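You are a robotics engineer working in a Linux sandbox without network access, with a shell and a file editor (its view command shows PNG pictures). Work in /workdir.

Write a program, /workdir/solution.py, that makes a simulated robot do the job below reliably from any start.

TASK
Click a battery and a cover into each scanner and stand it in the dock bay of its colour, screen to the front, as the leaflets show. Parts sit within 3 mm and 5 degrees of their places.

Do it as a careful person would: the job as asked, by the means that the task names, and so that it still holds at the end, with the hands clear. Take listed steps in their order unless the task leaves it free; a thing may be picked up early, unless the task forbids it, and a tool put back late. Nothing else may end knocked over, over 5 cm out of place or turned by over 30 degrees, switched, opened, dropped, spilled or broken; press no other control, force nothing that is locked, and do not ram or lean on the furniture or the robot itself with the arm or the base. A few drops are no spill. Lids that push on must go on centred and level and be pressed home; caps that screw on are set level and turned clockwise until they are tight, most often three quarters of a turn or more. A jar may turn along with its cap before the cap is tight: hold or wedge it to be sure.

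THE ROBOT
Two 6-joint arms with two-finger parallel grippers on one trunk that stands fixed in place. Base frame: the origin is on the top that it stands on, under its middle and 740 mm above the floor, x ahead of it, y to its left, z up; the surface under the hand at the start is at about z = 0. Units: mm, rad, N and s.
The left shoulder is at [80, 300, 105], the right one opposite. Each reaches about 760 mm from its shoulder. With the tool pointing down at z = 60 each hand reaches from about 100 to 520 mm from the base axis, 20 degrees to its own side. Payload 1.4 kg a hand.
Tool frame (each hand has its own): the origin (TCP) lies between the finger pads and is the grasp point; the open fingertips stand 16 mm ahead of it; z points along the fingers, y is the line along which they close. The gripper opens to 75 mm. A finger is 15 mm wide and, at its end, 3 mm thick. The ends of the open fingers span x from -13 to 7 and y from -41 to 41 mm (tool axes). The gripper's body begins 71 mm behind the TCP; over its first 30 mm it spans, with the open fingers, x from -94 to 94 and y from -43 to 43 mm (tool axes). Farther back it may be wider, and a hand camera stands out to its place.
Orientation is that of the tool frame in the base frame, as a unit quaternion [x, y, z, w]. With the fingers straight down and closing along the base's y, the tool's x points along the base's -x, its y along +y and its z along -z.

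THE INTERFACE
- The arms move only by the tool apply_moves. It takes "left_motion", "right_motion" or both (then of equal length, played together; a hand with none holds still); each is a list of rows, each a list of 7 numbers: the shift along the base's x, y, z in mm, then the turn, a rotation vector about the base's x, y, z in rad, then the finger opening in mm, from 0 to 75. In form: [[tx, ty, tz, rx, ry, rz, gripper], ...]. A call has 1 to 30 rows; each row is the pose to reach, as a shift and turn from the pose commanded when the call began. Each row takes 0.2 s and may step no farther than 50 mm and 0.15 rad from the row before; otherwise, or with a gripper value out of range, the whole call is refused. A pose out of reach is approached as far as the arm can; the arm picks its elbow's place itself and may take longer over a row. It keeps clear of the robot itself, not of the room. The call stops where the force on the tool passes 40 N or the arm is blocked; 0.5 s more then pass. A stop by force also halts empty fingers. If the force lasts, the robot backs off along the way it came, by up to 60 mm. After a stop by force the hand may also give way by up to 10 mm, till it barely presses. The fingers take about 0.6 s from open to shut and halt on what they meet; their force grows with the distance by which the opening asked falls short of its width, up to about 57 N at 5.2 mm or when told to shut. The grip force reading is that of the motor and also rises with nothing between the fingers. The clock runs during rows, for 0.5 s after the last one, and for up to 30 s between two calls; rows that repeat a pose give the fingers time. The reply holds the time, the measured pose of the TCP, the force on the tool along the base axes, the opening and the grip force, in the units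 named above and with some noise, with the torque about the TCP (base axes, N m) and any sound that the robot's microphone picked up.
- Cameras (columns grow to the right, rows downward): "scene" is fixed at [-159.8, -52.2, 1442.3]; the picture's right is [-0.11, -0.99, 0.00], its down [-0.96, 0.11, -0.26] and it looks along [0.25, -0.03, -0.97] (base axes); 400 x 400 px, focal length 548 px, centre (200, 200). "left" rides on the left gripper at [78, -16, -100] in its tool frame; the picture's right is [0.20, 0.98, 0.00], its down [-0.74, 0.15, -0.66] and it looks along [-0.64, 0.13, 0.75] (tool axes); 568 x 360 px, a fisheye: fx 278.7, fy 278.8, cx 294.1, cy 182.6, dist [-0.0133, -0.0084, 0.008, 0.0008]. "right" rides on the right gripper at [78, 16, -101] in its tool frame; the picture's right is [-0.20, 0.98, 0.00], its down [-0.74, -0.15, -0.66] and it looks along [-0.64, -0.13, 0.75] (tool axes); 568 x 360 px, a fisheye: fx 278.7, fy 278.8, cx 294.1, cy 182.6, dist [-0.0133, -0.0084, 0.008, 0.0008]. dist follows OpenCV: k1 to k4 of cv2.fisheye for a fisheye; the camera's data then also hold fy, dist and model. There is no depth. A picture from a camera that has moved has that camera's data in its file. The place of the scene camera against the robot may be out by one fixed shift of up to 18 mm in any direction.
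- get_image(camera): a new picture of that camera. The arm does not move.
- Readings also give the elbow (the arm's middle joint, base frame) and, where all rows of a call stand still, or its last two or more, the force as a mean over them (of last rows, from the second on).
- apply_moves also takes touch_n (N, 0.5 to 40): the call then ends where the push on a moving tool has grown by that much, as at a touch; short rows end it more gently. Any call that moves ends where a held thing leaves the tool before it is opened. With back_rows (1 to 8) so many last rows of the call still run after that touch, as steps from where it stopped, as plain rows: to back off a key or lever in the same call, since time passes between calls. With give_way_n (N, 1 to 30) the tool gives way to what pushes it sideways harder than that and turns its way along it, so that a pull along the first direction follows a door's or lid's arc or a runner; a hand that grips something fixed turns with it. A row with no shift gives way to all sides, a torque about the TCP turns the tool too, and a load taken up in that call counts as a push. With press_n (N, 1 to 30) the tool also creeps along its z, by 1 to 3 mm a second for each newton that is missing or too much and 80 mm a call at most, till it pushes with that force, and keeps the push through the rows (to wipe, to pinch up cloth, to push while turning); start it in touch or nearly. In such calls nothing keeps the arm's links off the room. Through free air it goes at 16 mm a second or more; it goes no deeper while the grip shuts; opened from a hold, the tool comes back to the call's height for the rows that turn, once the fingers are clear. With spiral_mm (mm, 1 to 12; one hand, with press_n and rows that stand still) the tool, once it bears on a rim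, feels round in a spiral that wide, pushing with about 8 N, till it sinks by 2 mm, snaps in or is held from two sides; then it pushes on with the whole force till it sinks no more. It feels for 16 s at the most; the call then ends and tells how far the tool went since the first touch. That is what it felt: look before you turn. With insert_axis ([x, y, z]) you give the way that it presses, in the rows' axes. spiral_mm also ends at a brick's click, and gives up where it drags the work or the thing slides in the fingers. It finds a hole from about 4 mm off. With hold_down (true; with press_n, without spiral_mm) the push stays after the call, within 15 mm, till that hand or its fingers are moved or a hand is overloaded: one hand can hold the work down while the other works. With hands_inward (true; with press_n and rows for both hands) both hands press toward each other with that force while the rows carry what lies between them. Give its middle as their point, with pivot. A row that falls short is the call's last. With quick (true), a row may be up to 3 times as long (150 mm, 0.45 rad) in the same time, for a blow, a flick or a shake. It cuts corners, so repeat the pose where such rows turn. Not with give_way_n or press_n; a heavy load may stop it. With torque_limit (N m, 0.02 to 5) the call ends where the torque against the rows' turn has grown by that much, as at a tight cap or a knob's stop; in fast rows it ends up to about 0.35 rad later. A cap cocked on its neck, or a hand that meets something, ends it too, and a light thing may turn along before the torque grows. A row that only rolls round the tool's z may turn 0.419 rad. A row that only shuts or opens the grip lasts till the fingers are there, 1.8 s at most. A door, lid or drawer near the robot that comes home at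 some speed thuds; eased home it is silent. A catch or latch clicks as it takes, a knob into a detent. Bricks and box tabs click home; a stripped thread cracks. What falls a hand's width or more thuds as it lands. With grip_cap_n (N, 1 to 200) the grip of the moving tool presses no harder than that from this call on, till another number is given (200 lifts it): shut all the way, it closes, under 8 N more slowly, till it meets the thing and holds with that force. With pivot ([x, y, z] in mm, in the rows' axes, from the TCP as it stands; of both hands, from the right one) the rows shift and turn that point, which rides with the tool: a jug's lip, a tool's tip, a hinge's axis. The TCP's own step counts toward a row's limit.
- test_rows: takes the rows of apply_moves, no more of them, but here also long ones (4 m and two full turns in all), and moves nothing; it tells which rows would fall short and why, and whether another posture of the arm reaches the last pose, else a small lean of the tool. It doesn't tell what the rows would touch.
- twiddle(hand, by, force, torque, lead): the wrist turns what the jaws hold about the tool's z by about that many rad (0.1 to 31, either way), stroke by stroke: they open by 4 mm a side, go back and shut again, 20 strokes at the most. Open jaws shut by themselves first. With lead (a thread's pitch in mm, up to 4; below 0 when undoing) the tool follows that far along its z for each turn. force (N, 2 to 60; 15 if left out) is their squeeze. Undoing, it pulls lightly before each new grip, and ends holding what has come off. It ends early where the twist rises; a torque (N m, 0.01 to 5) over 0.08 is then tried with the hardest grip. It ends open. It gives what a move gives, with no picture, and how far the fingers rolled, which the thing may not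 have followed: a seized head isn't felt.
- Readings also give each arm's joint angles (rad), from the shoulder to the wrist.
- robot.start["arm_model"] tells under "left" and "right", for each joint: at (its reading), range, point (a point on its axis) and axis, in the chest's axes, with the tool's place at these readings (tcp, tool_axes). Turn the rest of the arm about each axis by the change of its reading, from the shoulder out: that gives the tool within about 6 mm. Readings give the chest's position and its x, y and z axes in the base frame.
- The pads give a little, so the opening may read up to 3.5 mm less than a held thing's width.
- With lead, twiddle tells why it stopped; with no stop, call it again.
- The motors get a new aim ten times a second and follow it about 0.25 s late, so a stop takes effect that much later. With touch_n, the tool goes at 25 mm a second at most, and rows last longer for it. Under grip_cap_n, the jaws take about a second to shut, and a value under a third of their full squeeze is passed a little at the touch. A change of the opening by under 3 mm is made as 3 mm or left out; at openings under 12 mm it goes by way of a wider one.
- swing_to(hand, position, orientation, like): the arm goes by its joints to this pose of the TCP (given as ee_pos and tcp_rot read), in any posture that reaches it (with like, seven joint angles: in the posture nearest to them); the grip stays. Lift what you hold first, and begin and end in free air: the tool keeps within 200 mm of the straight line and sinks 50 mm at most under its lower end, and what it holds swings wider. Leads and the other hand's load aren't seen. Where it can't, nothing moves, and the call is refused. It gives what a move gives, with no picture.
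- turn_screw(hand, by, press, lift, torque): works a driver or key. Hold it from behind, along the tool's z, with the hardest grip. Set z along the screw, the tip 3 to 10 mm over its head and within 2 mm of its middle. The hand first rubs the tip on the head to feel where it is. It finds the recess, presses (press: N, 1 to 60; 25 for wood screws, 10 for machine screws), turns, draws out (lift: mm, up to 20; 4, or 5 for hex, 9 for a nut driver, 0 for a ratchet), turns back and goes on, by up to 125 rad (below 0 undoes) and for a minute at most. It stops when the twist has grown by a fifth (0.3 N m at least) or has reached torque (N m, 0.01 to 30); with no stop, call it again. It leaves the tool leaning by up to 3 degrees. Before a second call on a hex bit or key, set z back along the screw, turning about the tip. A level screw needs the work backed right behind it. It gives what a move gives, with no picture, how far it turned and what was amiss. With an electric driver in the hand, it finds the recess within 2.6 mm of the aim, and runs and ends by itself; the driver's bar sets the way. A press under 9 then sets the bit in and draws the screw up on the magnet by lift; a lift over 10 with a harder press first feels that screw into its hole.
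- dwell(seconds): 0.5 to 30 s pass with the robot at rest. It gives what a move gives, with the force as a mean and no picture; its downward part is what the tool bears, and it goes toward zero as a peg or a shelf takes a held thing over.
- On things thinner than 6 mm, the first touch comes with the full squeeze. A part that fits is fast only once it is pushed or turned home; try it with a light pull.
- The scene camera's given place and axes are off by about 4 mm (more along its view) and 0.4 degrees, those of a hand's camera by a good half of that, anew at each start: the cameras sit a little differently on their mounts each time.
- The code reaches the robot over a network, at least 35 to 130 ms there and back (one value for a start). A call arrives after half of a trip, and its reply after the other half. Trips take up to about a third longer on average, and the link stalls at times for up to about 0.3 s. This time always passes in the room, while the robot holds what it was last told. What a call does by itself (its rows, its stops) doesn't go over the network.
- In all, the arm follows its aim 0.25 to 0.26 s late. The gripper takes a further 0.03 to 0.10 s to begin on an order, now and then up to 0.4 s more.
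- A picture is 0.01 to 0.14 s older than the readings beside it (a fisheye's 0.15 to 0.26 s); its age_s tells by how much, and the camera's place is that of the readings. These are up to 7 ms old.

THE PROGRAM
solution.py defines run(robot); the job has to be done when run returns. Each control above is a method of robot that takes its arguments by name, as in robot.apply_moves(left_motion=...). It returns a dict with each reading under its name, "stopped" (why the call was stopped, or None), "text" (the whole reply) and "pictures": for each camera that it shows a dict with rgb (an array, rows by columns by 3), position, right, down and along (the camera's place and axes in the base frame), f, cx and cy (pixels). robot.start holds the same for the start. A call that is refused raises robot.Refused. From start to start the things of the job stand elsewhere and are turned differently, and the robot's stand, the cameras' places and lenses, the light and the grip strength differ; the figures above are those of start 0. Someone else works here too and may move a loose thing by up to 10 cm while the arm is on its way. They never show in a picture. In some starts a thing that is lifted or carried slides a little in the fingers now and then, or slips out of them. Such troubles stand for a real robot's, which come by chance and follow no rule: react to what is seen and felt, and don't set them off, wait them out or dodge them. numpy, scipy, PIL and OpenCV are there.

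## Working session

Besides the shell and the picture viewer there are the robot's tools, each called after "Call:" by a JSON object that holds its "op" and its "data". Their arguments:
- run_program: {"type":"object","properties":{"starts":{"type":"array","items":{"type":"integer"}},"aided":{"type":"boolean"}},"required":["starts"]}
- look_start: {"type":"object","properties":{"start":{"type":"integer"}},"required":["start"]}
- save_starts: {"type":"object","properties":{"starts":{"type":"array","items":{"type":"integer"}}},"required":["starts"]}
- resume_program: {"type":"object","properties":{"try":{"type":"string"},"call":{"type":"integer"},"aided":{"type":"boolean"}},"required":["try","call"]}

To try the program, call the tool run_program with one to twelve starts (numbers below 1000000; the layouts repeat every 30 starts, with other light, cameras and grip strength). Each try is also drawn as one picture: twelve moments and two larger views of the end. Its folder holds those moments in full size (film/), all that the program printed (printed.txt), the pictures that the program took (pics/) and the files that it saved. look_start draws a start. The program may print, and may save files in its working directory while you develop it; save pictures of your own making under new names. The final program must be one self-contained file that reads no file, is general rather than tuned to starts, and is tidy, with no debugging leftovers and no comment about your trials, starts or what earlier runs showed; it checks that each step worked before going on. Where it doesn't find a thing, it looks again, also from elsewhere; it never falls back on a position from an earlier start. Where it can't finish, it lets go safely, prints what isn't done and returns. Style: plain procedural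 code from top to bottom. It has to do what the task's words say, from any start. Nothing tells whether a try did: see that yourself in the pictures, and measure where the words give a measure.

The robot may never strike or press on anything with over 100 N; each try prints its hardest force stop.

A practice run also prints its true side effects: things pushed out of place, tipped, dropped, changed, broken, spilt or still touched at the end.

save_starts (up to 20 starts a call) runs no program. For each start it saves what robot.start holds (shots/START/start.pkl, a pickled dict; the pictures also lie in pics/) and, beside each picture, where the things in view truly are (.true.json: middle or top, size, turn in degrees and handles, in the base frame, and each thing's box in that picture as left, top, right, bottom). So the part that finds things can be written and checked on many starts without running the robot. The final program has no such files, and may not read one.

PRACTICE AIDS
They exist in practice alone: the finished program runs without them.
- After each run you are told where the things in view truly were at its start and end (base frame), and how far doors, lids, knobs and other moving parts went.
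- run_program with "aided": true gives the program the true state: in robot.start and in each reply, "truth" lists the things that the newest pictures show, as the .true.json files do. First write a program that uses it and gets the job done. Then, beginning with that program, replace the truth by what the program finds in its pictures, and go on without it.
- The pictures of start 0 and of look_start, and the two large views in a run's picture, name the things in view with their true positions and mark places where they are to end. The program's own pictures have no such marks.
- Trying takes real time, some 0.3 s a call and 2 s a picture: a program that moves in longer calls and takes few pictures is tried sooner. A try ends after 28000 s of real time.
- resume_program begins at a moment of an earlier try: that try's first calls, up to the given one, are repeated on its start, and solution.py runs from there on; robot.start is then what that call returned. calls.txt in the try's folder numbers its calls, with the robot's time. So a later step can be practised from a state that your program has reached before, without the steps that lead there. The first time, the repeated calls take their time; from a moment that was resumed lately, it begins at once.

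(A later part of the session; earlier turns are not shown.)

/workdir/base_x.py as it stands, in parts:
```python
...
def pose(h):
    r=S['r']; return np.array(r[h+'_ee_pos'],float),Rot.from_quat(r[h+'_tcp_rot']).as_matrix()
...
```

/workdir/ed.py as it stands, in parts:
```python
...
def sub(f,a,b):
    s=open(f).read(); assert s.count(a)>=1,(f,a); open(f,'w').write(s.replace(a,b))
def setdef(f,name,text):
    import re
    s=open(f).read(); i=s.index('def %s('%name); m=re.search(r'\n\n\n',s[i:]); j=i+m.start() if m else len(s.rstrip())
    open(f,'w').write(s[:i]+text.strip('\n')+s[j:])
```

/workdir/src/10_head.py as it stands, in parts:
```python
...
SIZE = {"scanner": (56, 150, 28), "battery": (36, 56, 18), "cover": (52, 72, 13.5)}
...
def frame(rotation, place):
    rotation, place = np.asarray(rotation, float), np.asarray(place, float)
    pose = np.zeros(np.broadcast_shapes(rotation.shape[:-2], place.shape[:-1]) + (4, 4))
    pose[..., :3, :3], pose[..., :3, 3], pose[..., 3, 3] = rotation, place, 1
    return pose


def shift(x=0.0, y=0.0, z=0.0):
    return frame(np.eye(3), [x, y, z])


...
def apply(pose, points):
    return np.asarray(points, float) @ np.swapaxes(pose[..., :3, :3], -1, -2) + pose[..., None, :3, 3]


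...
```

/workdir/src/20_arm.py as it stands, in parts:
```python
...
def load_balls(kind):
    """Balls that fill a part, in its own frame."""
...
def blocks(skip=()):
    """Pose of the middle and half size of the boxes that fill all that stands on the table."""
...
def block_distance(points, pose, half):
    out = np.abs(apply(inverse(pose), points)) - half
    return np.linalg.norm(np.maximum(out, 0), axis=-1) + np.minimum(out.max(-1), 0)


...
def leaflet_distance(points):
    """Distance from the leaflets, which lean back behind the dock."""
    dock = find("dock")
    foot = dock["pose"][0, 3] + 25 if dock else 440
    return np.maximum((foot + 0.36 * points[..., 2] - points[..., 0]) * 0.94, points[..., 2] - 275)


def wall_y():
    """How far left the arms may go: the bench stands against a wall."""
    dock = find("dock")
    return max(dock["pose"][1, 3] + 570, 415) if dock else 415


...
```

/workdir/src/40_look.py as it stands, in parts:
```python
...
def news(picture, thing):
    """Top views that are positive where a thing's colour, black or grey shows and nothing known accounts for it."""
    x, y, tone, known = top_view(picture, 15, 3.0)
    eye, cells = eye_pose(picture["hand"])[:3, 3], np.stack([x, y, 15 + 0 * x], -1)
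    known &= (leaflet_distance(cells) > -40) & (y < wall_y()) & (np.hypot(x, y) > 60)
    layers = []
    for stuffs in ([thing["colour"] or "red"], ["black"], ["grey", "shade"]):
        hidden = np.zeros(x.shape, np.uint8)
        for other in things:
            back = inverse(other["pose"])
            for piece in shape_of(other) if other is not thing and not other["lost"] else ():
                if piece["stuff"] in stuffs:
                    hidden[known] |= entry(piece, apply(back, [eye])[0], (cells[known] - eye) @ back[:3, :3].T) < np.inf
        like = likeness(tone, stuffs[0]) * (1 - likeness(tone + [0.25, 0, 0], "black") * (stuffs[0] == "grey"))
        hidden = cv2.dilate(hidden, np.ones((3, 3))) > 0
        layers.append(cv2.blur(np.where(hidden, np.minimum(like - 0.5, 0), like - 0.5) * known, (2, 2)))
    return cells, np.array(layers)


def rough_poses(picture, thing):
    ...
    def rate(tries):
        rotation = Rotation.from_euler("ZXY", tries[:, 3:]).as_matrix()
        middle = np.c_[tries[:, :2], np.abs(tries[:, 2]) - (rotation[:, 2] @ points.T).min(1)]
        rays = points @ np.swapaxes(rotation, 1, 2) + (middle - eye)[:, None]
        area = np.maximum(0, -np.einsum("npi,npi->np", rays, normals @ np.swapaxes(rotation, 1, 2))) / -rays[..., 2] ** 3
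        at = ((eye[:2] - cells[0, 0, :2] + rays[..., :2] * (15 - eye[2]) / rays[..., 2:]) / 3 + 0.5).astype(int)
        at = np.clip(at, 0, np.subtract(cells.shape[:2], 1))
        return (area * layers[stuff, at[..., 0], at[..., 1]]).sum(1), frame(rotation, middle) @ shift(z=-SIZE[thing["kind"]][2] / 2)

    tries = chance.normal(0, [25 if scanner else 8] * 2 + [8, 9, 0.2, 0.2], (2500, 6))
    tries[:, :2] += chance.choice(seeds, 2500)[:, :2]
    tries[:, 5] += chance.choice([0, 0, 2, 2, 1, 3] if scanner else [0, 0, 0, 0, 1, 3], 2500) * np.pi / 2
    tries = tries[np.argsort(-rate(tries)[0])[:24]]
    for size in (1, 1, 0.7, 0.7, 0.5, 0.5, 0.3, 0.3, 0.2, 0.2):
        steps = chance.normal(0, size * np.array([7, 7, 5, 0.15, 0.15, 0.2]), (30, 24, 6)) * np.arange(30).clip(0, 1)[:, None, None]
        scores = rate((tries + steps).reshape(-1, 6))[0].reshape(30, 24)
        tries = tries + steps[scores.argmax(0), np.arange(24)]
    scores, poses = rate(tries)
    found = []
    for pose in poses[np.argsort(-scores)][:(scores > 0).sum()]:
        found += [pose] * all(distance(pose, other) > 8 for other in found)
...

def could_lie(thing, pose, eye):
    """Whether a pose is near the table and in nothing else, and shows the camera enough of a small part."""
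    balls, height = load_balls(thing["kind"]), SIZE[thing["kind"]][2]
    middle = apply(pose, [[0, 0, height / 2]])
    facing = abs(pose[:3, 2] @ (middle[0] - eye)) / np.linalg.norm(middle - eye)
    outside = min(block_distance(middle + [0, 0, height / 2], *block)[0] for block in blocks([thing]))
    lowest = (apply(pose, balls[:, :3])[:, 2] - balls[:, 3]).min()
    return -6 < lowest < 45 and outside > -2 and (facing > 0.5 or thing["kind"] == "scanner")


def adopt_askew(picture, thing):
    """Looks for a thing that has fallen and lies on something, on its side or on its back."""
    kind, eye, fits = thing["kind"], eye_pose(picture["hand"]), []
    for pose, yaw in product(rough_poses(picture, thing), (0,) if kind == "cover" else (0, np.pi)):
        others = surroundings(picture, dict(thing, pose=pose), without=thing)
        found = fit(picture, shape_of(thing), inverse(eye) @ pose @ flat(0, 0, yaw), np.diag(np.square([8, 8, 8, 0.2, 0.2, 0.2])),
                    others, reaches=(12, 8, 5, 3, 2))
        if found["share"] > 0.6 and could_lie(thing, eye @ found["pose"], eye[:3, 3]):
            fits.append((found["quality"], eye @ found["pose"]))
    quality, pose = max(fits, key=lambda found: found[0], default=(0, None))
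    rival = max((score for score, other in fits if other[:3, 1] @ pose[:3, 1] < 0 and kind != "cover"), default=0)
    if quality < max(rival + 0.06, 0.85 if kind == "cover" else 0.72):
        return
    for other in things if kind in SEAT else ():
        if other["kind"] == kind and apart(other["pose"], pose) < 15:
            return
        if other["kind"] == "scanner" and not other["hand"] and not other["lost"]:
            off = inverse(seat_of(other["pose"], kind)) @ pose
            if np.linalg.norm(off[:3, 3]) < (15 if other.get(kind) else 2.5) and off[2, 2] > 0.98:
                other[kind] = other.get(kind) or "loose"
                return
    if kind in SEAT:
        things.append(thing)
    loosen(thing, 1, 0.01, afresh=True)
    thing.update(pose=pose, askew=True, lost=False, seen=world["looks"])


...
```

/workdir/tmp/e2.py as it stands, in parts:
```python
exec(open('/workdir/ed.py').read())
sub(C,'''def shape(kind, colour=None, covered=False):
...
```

```bash
cd /workdir; cat dev_log.py dev.sh ed.py tr.sh lg.sh; cat tmp/a1.py tmp/a2.py; cat off.py
```

```text
# ---- dev hooks
import pickle, copy, time, traceback, os
np.set_printoptions(precision=2, suppress=True, linewidth=200)
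OUT = open('out.txt', 'w', buffering=1); DEPTH = [0]; CALLS = [0]; NOW = [0.]; LAST = {}
T0 = time.time(); QLOG = []
def say(*a): print(f'{CALLS[0]:4d} {NOW[0]:4.0f} {time.time() - T0:4.0f}', ' ' * DEPTH[0], *a, file=OUT)
def brief(a):
    if isinstance(a, dict): return (a.get('colour') or '') + a['kind'] + str(a['pose'][:2, 3].round()) if 'kind' in a else 'pic' if 'rgb' in a else 'way%.1f' % a.get('cost', 0)
    if isinstance(a, np.ndarray): return str(a[:3, 3].round()) if a.shape == (4, 4) else 'arr'
    return 'fn' if callable(a) else str(a)[:30] if not isinstance(a, (list, tuple)) else '[..]'
def traced(name):
    f = globals()[name]
    def g(*a, **k):
        say(name, *map(brief, a)); DEPTH[0] += 1
        try: return f(*a, **k)
        except Trouble as e:
            if not hasattr(e, 'said'):
                say('TROUBLE', e); e.said = 1
                say('truth', *['%s(%d,%d,%d %d/%d)' % (t['name'].split()[-1][0], *t['centre'], t['yaw'], t.get('tilt') or 0) for t in LAST.get('truth', []) if 'trial' not in t['name'] and 'leaf' not in t['name']])
            raise
        finally: DEPTH[0] -= 1
    globals()[name] = g if name != 'search' else lambda done, near=None: done() or g(done, near)
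class Spy:
    def __init__(s, r): s.r = r; s.start = r.start; s.Refused = r.Refused
    def __getattr__(s, n):
        def f(**k):
            CALLS[0] += 1; r = getattr(s.r, n)(**k); NOW[0] = r.get('t', NOW[0])
            if 'truth' in r: LAST['truth'] = r['truth']
            if n == 'apply_moves':
                LAST['reply'] = r
                if r['stopped']: say('STOP', r['stopped'])
            if 1:
                for line in r['text'].split('\n'):
                    if any(w in line.lower() for w in ('sound', 'click', 'thud', 'heard')) or n == 'apply_moves' and any(w in line for w in ('short', 'command', 'slid', 'reach')) and not r['stopped']: say('SOUND', line[:300])
            if n == 'test_rows':
                for key in r:
                    if 'fall short' in key: say('REFUSED', str(r[key])[:150])
            return r
        return f
_take = take_picture
def take_picture(hand):
    p = _take(hand); os.makedirs('snap', exist_ok=True)
    pickle.dump((hand, {k: v for k, v in p.items() if k not in ('soft', 'tones')}, arms, things, {k: v for k, v in world.items() if k not in ('robot', 'lens')}), open(f'snap/{CALLS[0]}.pkl', 'wb'))
    return p
_fit = fit
def fit(picture, pieces, expected, spread, others, guess=None, reaches=(10, 6, 3, 2)):
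    f = LAST['fit'] = _fit(picture, pieces, expected, spread, others, guess, reaches); return f
_glance = glance
def glance(picture, target):
    hand = picture['hand']; b = inverse(tool_pose(hand)) @ target['pose']
    try: return _glance(picture, target)
    finally: say('look', brief(target), 'q%.2f s%.2f' % (LAST['fit']['quality'], LAST['fit']['share']), 'change', untwist(inverse(b) @ inverse(tool_pose(hand)) @ target['pose']) * [1, 1, 1, 57, 57, 57], status(hand, target))
def status(hand, target):
    h = arms[hand]['held']
    if not h: return ''
    seat = bay_pose(h['colour']) @ shift(*FOOT) if target['kind'] == 'dock' else seat_of(target['pose'], h['kind'])
    r = untwist(inverse(seat) @ h['pose'] @ shift(*FOOT if target['kind'] == 'dock' else ()))
    if abs(r[5]) > 2: r = untwist(inverse(seat @ flat(0, 0, np.pi)) @ h['pose'])
    return 'REL %s F %s' % ((r * [1, 1, 1, 57, 57, 57]).round(1), arms[hand]['force'])
_hold = check_hold
def check_hold(picture):
    t = arms[picture['hand']]['held']; b = t['grip']
    try: _hold(picture)
    finally: say('hold', 'q%.2f s%.2f' % (LAST['fit']['quality'], LAST['fit']['share']), 'gap', arms[picture['hand']]['gap'], 'change', untwist(inverse(b) @ t['grip']) * [1, 1, 1, 57, 57, 57])
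_nudge = nudge
def nudge(hand, goal, within, point, m):
    d, c = np.linalg.norm(m * miss_of(hand, goal, point)), CALLS[0]; _nudge(hand, goal, within, point, m)
    say('nudge %.1f -> %.1f in %d' % (d, np.linalg.norm(m * miss_of(hand, goal, point)), CALLS[0] - c))
_survey = survey
def survey(picture):
    n = len(things); _survey(picture)
    say('survey', picture['hand'], n, '->', len(things), ''.join((t['colour'] or t['kind'].upper())[0] for t in things if t.get('seen') == world['looks']))
for _n in 'go_to park servo pick_up put_down press_home close_on let_go fit_part hand_over stand_in_dock bring_to_middle fetch move lay_aside recover search'.split(): traced(_n)
_stands = stands_in_bay
def stands_in_bay(picture, scanner):
    r = _stands(picture, scanner); r and say('stands', r, 'q%.2f s%.2f' % (LAST['fit']['quality'], LAST['fit']['share']), untwist(inverse(bay_pose(scanner['colour'])) @ eye_pose(picture['hand']) @ LAST['fit']['pose']) * [1, 1, 1, 57, 57, 57], find('dock')['pose'][:2, 3]); return r
_sits = sits_in_seat
def sits_in_seat(picture, scanner, kind, within):
    r = _sits(picture, scanner, kind, within); say('sits', kind, r, 'q%.2f s%.2f' % (LAST['fit']['quality'], LAST['fit']['share']), untwist(inverse(seat_of(scanner['pose'], kind)) @ eye_pose(picture['hand']) @ LAST['fit']['pose']) * [1, 1, 1, 57, 57, 57]); return r
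_attempt = attempt
def attempt(step, *a):
    if world['troubles'] > 24 or NOW[0] > 2000 or RESUME and CALLS[0] > RESUME[1] + SPAN: raise KeyboardInterrupt
    return _attempt(step, *a)
_run = run
RESUME = None; SPAN = 9999
def resume(robot, name, call):
    hand, p, a, t, w = pickle.load(open(f'/workdir/runs/{name}/snap/{call}.pkl', 'rb'))
    arms.update(a); things[:] = t; world.update(w); CALLS[0] = call
    world.update(robot=robot, lens={h: p for h in HANDS})
    if arms[hand]['held']: check_hold(take_picture(hand))
    work()
def run(robot):
    try: resume(Spy(robot), *RESUME) if RESUME else _run(Spy(robot))
    except KeyboardInterrupt: print('DEV ABORT')
    except Exception: traceback.print_exc(file=OUT)
    say('END')
#!/bin/bash
# dev.sh [run call [span]]
cd /workdir; cat src/*.py dev_log.py $X > solution.py
[ -n "$1" ] && echo "RESUME = ('$1', $2); SPAN = ${3:-9999}" >> solution.py
python3 -c "import ast;ast.parse(open('/workdir/solution.py').read())"
H,A,C,L,P,X,J=['/workdir/src/'+n for n in '10_head.py 20_arm.py 30_cam.py 40_look.py 50_plan.py 60_act.py 70_job.py'.split()]
def sub(f,a,b):
    s=open(f).read(); assert s.count(a)>=1,(f,a); open(f,'w').write(s.replace(a,b))
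def setdef(f,name,text):
    import re
    s=open(f).read(); i=s.index('def %s('%name); m=re.search(r'\n\n\n',s[i:]); j=i+m.start() if m else len(s.rstrip())
    open(f,'w').write(s[:i]+text.strip('\n')+s[j:])
#!/bin/bash
# tr.sh run from to  : compact log
awk -v a=$2 -v b=$3 '$1>=a && $1<=b' /workdir/runs/$1/out.txt | grep -v -E "${V:-nudge}" | sed -E 's/ +/ /g; s/^ ?([0-9]+) [0-9]+ [0-9]+/\1/; s/\. / /g; s/\.\]/]/g; s/; the commanded pose.*//' | cut -c1-${W:-170}
#!/bin/bash
for r in "$@"; do echo "== $r"; grep -E 'STOP|TROUBLE|REFUSED|Error|stands|^ *[0-9]+ +[0-9]+ +[0-9]+ +(move|lay_aside|search|END)|thud|reach' /workdir/runs/$r/out.txt | grep -v 'TROUBLE the move was stopped' | cut -c1-${W:-150} | head -${N:-40}; tail -1 /workdir/runs/$r/printed.txt; done
"""askew test: run kind/colour calls..."""
exec(open('/workdir/off.py').read())
run_,what=sys.argv[1:3]; ims=[]
_fit=fit; F=[]
def fit(*a,**k):
    f=_fit(*a,**k); F.append(f); return f
for c in sys.argv[3:]:
    p=load_snap(run_,c); F.clear(); t0=time.time()
    world["last seen"]=world["last seen"] if world["last seen"] is not None else flat(250,0,0)
    t=find('scanner',what) if what in COLOURS else new_thing(what,None,world['last seen'])
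    if what in COLOURS: t["lost"]=True
    elif len(sys.argv[2])>0:
        for s in things:
            if s.get(what)=="loose": s[what]=None
    adopt_askew(p,t)
    b=sorted(F,key=lambda f:-f['quality']*(f['share']>.6))[:3]
    print(c,t['askew'],'%.1fs'%(time.time()-t0),*['q%.2f s%.2f'%(f['quality'],f['share']) for f in b], *([(eye_pose(p['hand'])@b[0]['pose']@shift(z=SIZE[t['kind']][2]/2))[:3,3].round(),Rotation.from_matrix((eye_pose(p['hand'])@b[0]['pose'])[:3,:3]).as_euler('ZXY',True).round()] if b else []))
    things[:]=[t] if t['askew'] else []
    ims.append(cv2.resize(overlay(p,2),None,fx=.45,fy=.45,interpolation=cv2.INTER_AREA))
tile(ims[:9],3,'/workdir/tmp/a.png')
"""false positives of askew search on survey snapshots"""
exec(open('/workdir/off.py').read())
import random,re,os
random.seed(int(sys.argv[1])); _fit=fit; F=[]
def fit(*a,**k):
    f=_fit(*a,**k); F.append(f); return f
L=[(r.split('/')[-1],l.split()[0]) for r in glob.glob('/workdir/runs/020_*') if r[-2:] not in('46','50','56') for l in open(r+'/out.txt') if " survey " in l and int(l.split()[0])>40 and os.path.exists(r+"/snap/"+l.split()[0]+".pkl")]
Q={'cover':[],'battery':[]}
for r,c in random.sample(L,int(sys.argv[2])):
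    for kind in Q:
        p=load_snap(r,c); F.clear(); world['last seen']=tool_pose(p['hand']); t=new_thing(kind,None,world['last seen']); st=[s.get(kind) for s in things]
        if arms[p['hand']]['held']: continue
        adopt_askew(p,t); q=max([f['quality'] for f in F if f['share']>.6],default=0); Q[kind].append(round(q,2))
        if t['askew'] or st!=[s.get(kind) for s in things][:len(st)]: print(r,c,kind,q,t['askew'],t['pose'][:3,3].round(),Rotation.from_matrix(t['pose'][:3,:3]).as_euler('ZXY',True).round())
for k in Q: print(k,len(Q[k]),[float(q) for q in sorted(Q[k])[::-1][:14]])
"""offline helpers"""
import glob,pickle,json,sys,time
exec(''.join(open(f).read() for f in sorted(glob.glob('/workdir/src/*.py'))))
np.set_printoptions(precision=2,suppress=True,linewidth=170)
def truth(s):
    T=[]
    for c in ('scene','left','right'):
        for t in json.load(open(f'/workdir/shots/{s%30}/pics/000_{c}.true.json'))['things']:
            k={'parcel scanner':'scanner','scanner battery':'battery','battery cover':'cover'}.get(t['name'])
            if k and not any(np.allclose(t['centre'],u[1]) for u in T): T.append((k,np.array(t['centre']),t['yaw']))
    return T
def overlay(picture,scale=2,only=None):
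    im=cv2.resize((255*(picture['rgb']/255.)**.7).astype(np.uint8),None,fx=scale,fy=scale,interpolation=cv2.INTER_CUBIC)
    for t in things:
        o=outline(picture,shape_of(t),inverse(eye_pose(picture['hand']))@t['pose'],surroundings(picture,t))
        if len(o['points'])==0: continue
        f,q=match(picture,o,2)
        for uv,f,q in zip(o['pixels'],f,q):
            cv2.circle(im,tuple(((uv+.5)*scale*4-2).astype(int)),4,(0,255,0) if abs(f)<0.7 and q>.5 else (255,255,0) if abs(f)<1.3 and q>.5 else (255,0,255),-1,cv2.LINE_AA,2)
    return np.ascontiguousarray(im[::-1,::-1,::-1])
def tile(ims,cols,out):
    ims=list(ims)
    while len(ims)%cols: ims.append(ims[0]*0)
    cv2.imwrite(out,np.vstack([np.hstack(ims[r:r+cols]) for r in range(0,len(ims),cols)]))
def load_layout(s):
    st=pickle.load(open(f'/workdir/shots/{s}/start.pkl','rb')); things.clear()
    world.update(spread=np.zeros((30+3*SLOTS,)*2),looks=0,snags=[])
    for h in HANDS: set_up_arm(h,st)
    T=truth(s); sc=sorted([t for t in T if t[0]=='scanner'],key=lambda t:-t[1][1])
    for t,c in zip(sc,('green','red','blue','yellow')): things.append(new_thing('scanner',c,flat(*t[1][:2],np.radians(t[2]))))
    for t in T:
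        if t[0]!='scanner': things.append(new_thing(t[0],None,flat(*t[1][:2],np.radians(t[2]))))
    L={tuple(t['centre']) for c in ('scene','left','right') for t in json.load(open(f'/workdir/shots/{s}/pics/000_{c}.true.json'))['things'] if t['name']=='leaflet'}
    m=np.mean(list(L),0); things.append(new_thing('dock',None,flat(411 if m[0]<580 else 465,m[1],-np.pi/2)))
    return st

def load_snap(run,call):
    hand,p,a,t,w=pickle.load(open(f'/workdir/runs/{run}/snap/{call}.pkl','rb'))
    arms.clear(); arms.update(a); things[:]=t; world.setdefault('snags',[]); world.update(w)
    soft=cv2.GaussianBlur(p['rgb'].astype(np.float32),(0,0),0.6)
    return dict(p,soft=soft,tones=tones(soft))
_ls=load_snap
def load_snap(run,call):
    p=_ls(run,call)
    for t in things: t.setdefault('askew',False); t.setdefault('failures',0); t.setdefault('unseen',0)
    return p
```

```bash
cd /workdir; cat > tmp/e1.py <<'EOF'
exec(open('/workdir/ed.py').read())
sub(L,'''    known &= (leaflet_distance(cells) > -40) & (y < wall_y()) & (np.hypot(x, y) > 60)
''','''    known &= (leaflet_distance(cells) > -40) & (y < wall_y()) & (np.hypot(x, y) > 60)
    for plate in blocks(things):
        known &= block_distance(cells, *plate) > 14
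''')
sub(L,'''    tries[:, 5] += chance.choice([0, 0, 2, 2, 1, 3] if scanner else [0, 0, 0, 0, 1, 3], 2500) * np.pi / 2
''','''    tries[:, 5] += scanner * chance.choice([0, 0, 2, 2, 1, 3], 2500) * np.pi / 2
''')
sub(L,'''        return (area * layers[stuff, at[..., 0], at[..., 1]]).sum(1), frame(rotation, middle) @ shift(z=-SIZE[thing["kind"]][2] / 2)
''','''        scores = (area * layers[stuff, at[..., 0], at[..., 1]]).sum(1) - (rotation[:, 2, 2] < 0.8) * (not scanner)
        return scores, frame(rotation, middle) @ shift(z=-SIZE[thing["kind"]][2] / 2)
''')
setdef(L,'could_lie','''
def could_lie(thing, pose, eye):
    """Whether a pose is near the table and in nothing else. A small part has to show its top."""
    balls, height = load_balls(thing["kind"]), SIZE[thing["kind"]][2]
    middle = apply(pose, [[0, 0, height / 2]])
    facing = pose[:3, 2] @ (eye - middle[0]) / np.linalg.norm(middle - eye)
    outside = min(block_distance(middle + [0, 0, height / 2], *block)[0] for block in blocks([thing]))
    lowest = (apply(pose, balls[:, :3])[:, 2] - balls[:, 3]).min()
    return -6 < lowest < 45 and outside > -2 and (facing > 0.5 and pose[2, 2] > 0.75 or thing["kind"] == "scanner")
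''')
sub(L,'''            if np.linalg.norm(off[:3, 3]) < (15 if other.get(kind) else 2.5) and off[2, 2] > 0.98:
''','''            if np.linalg.norm(off[:3, 3]) < (25 if other.get(kind) else 2.5 * (off[2, 2] > 0.98)):
''')
EOF
python3 tmp/e1.py; python3 tmp/a1.py 020_start56 battery 593 596 599 602 609 614 619; time python3 tmp/a2.py 1 40
```

```text
593 True 1.5s q0.89 s0.90 q0.61 s0.79 q0.45 s0.81 [265. -85.  27.] [-93.   0. -21.]
596 True 1.7s q0.77 s1.00 q0.77 s1.00 q0.77 s1.00 [264. -80.  30.] [-93.  -2. -21.]
599 True 1.7s q0.74 s0.83 q0.74 s0.84 q0.73 s0.81 [265. -84.  26.] [-92.  -2.   5.]
602 False 1.7s q0.39 s0.92 q0.36 s0.99 q0.33 s0.77 [271. -84.  23.] [-85. -17. -29.]
609 False 1.6s q0.35 s1.00 q0.33 s0.86 q0.29 s0.82 [278. -82.  26.] [123. -27.   2.]
614 False 1.2s q0.68 s1.00 q0.38 s0.86 q0.35 s0.79 [266. -85.  26.] [-94.   2. -28.]
619 False 1.1s q0.50 s1.00 q0.28 s1.00 q0.27 s1.00 [267. -81.  28.] [-89.   1.   6.]
cover 30 [0.82, 0.77, 0.71, 0.58, 0.47, 0.45, 0.37, 0.36, 0.36, 0.36, 0.31, 0.3, 0.29, 0.21]
battery 30 [0.59, 0.56, 0.49, 0.44, 0.42, 0.42, 0.36, 0.32, 0.29, 0.29, 0.21, 0.19, 0.17, 0.15]
real	0m49.501s
user	1m9.254s
sys	0m1.001s
```

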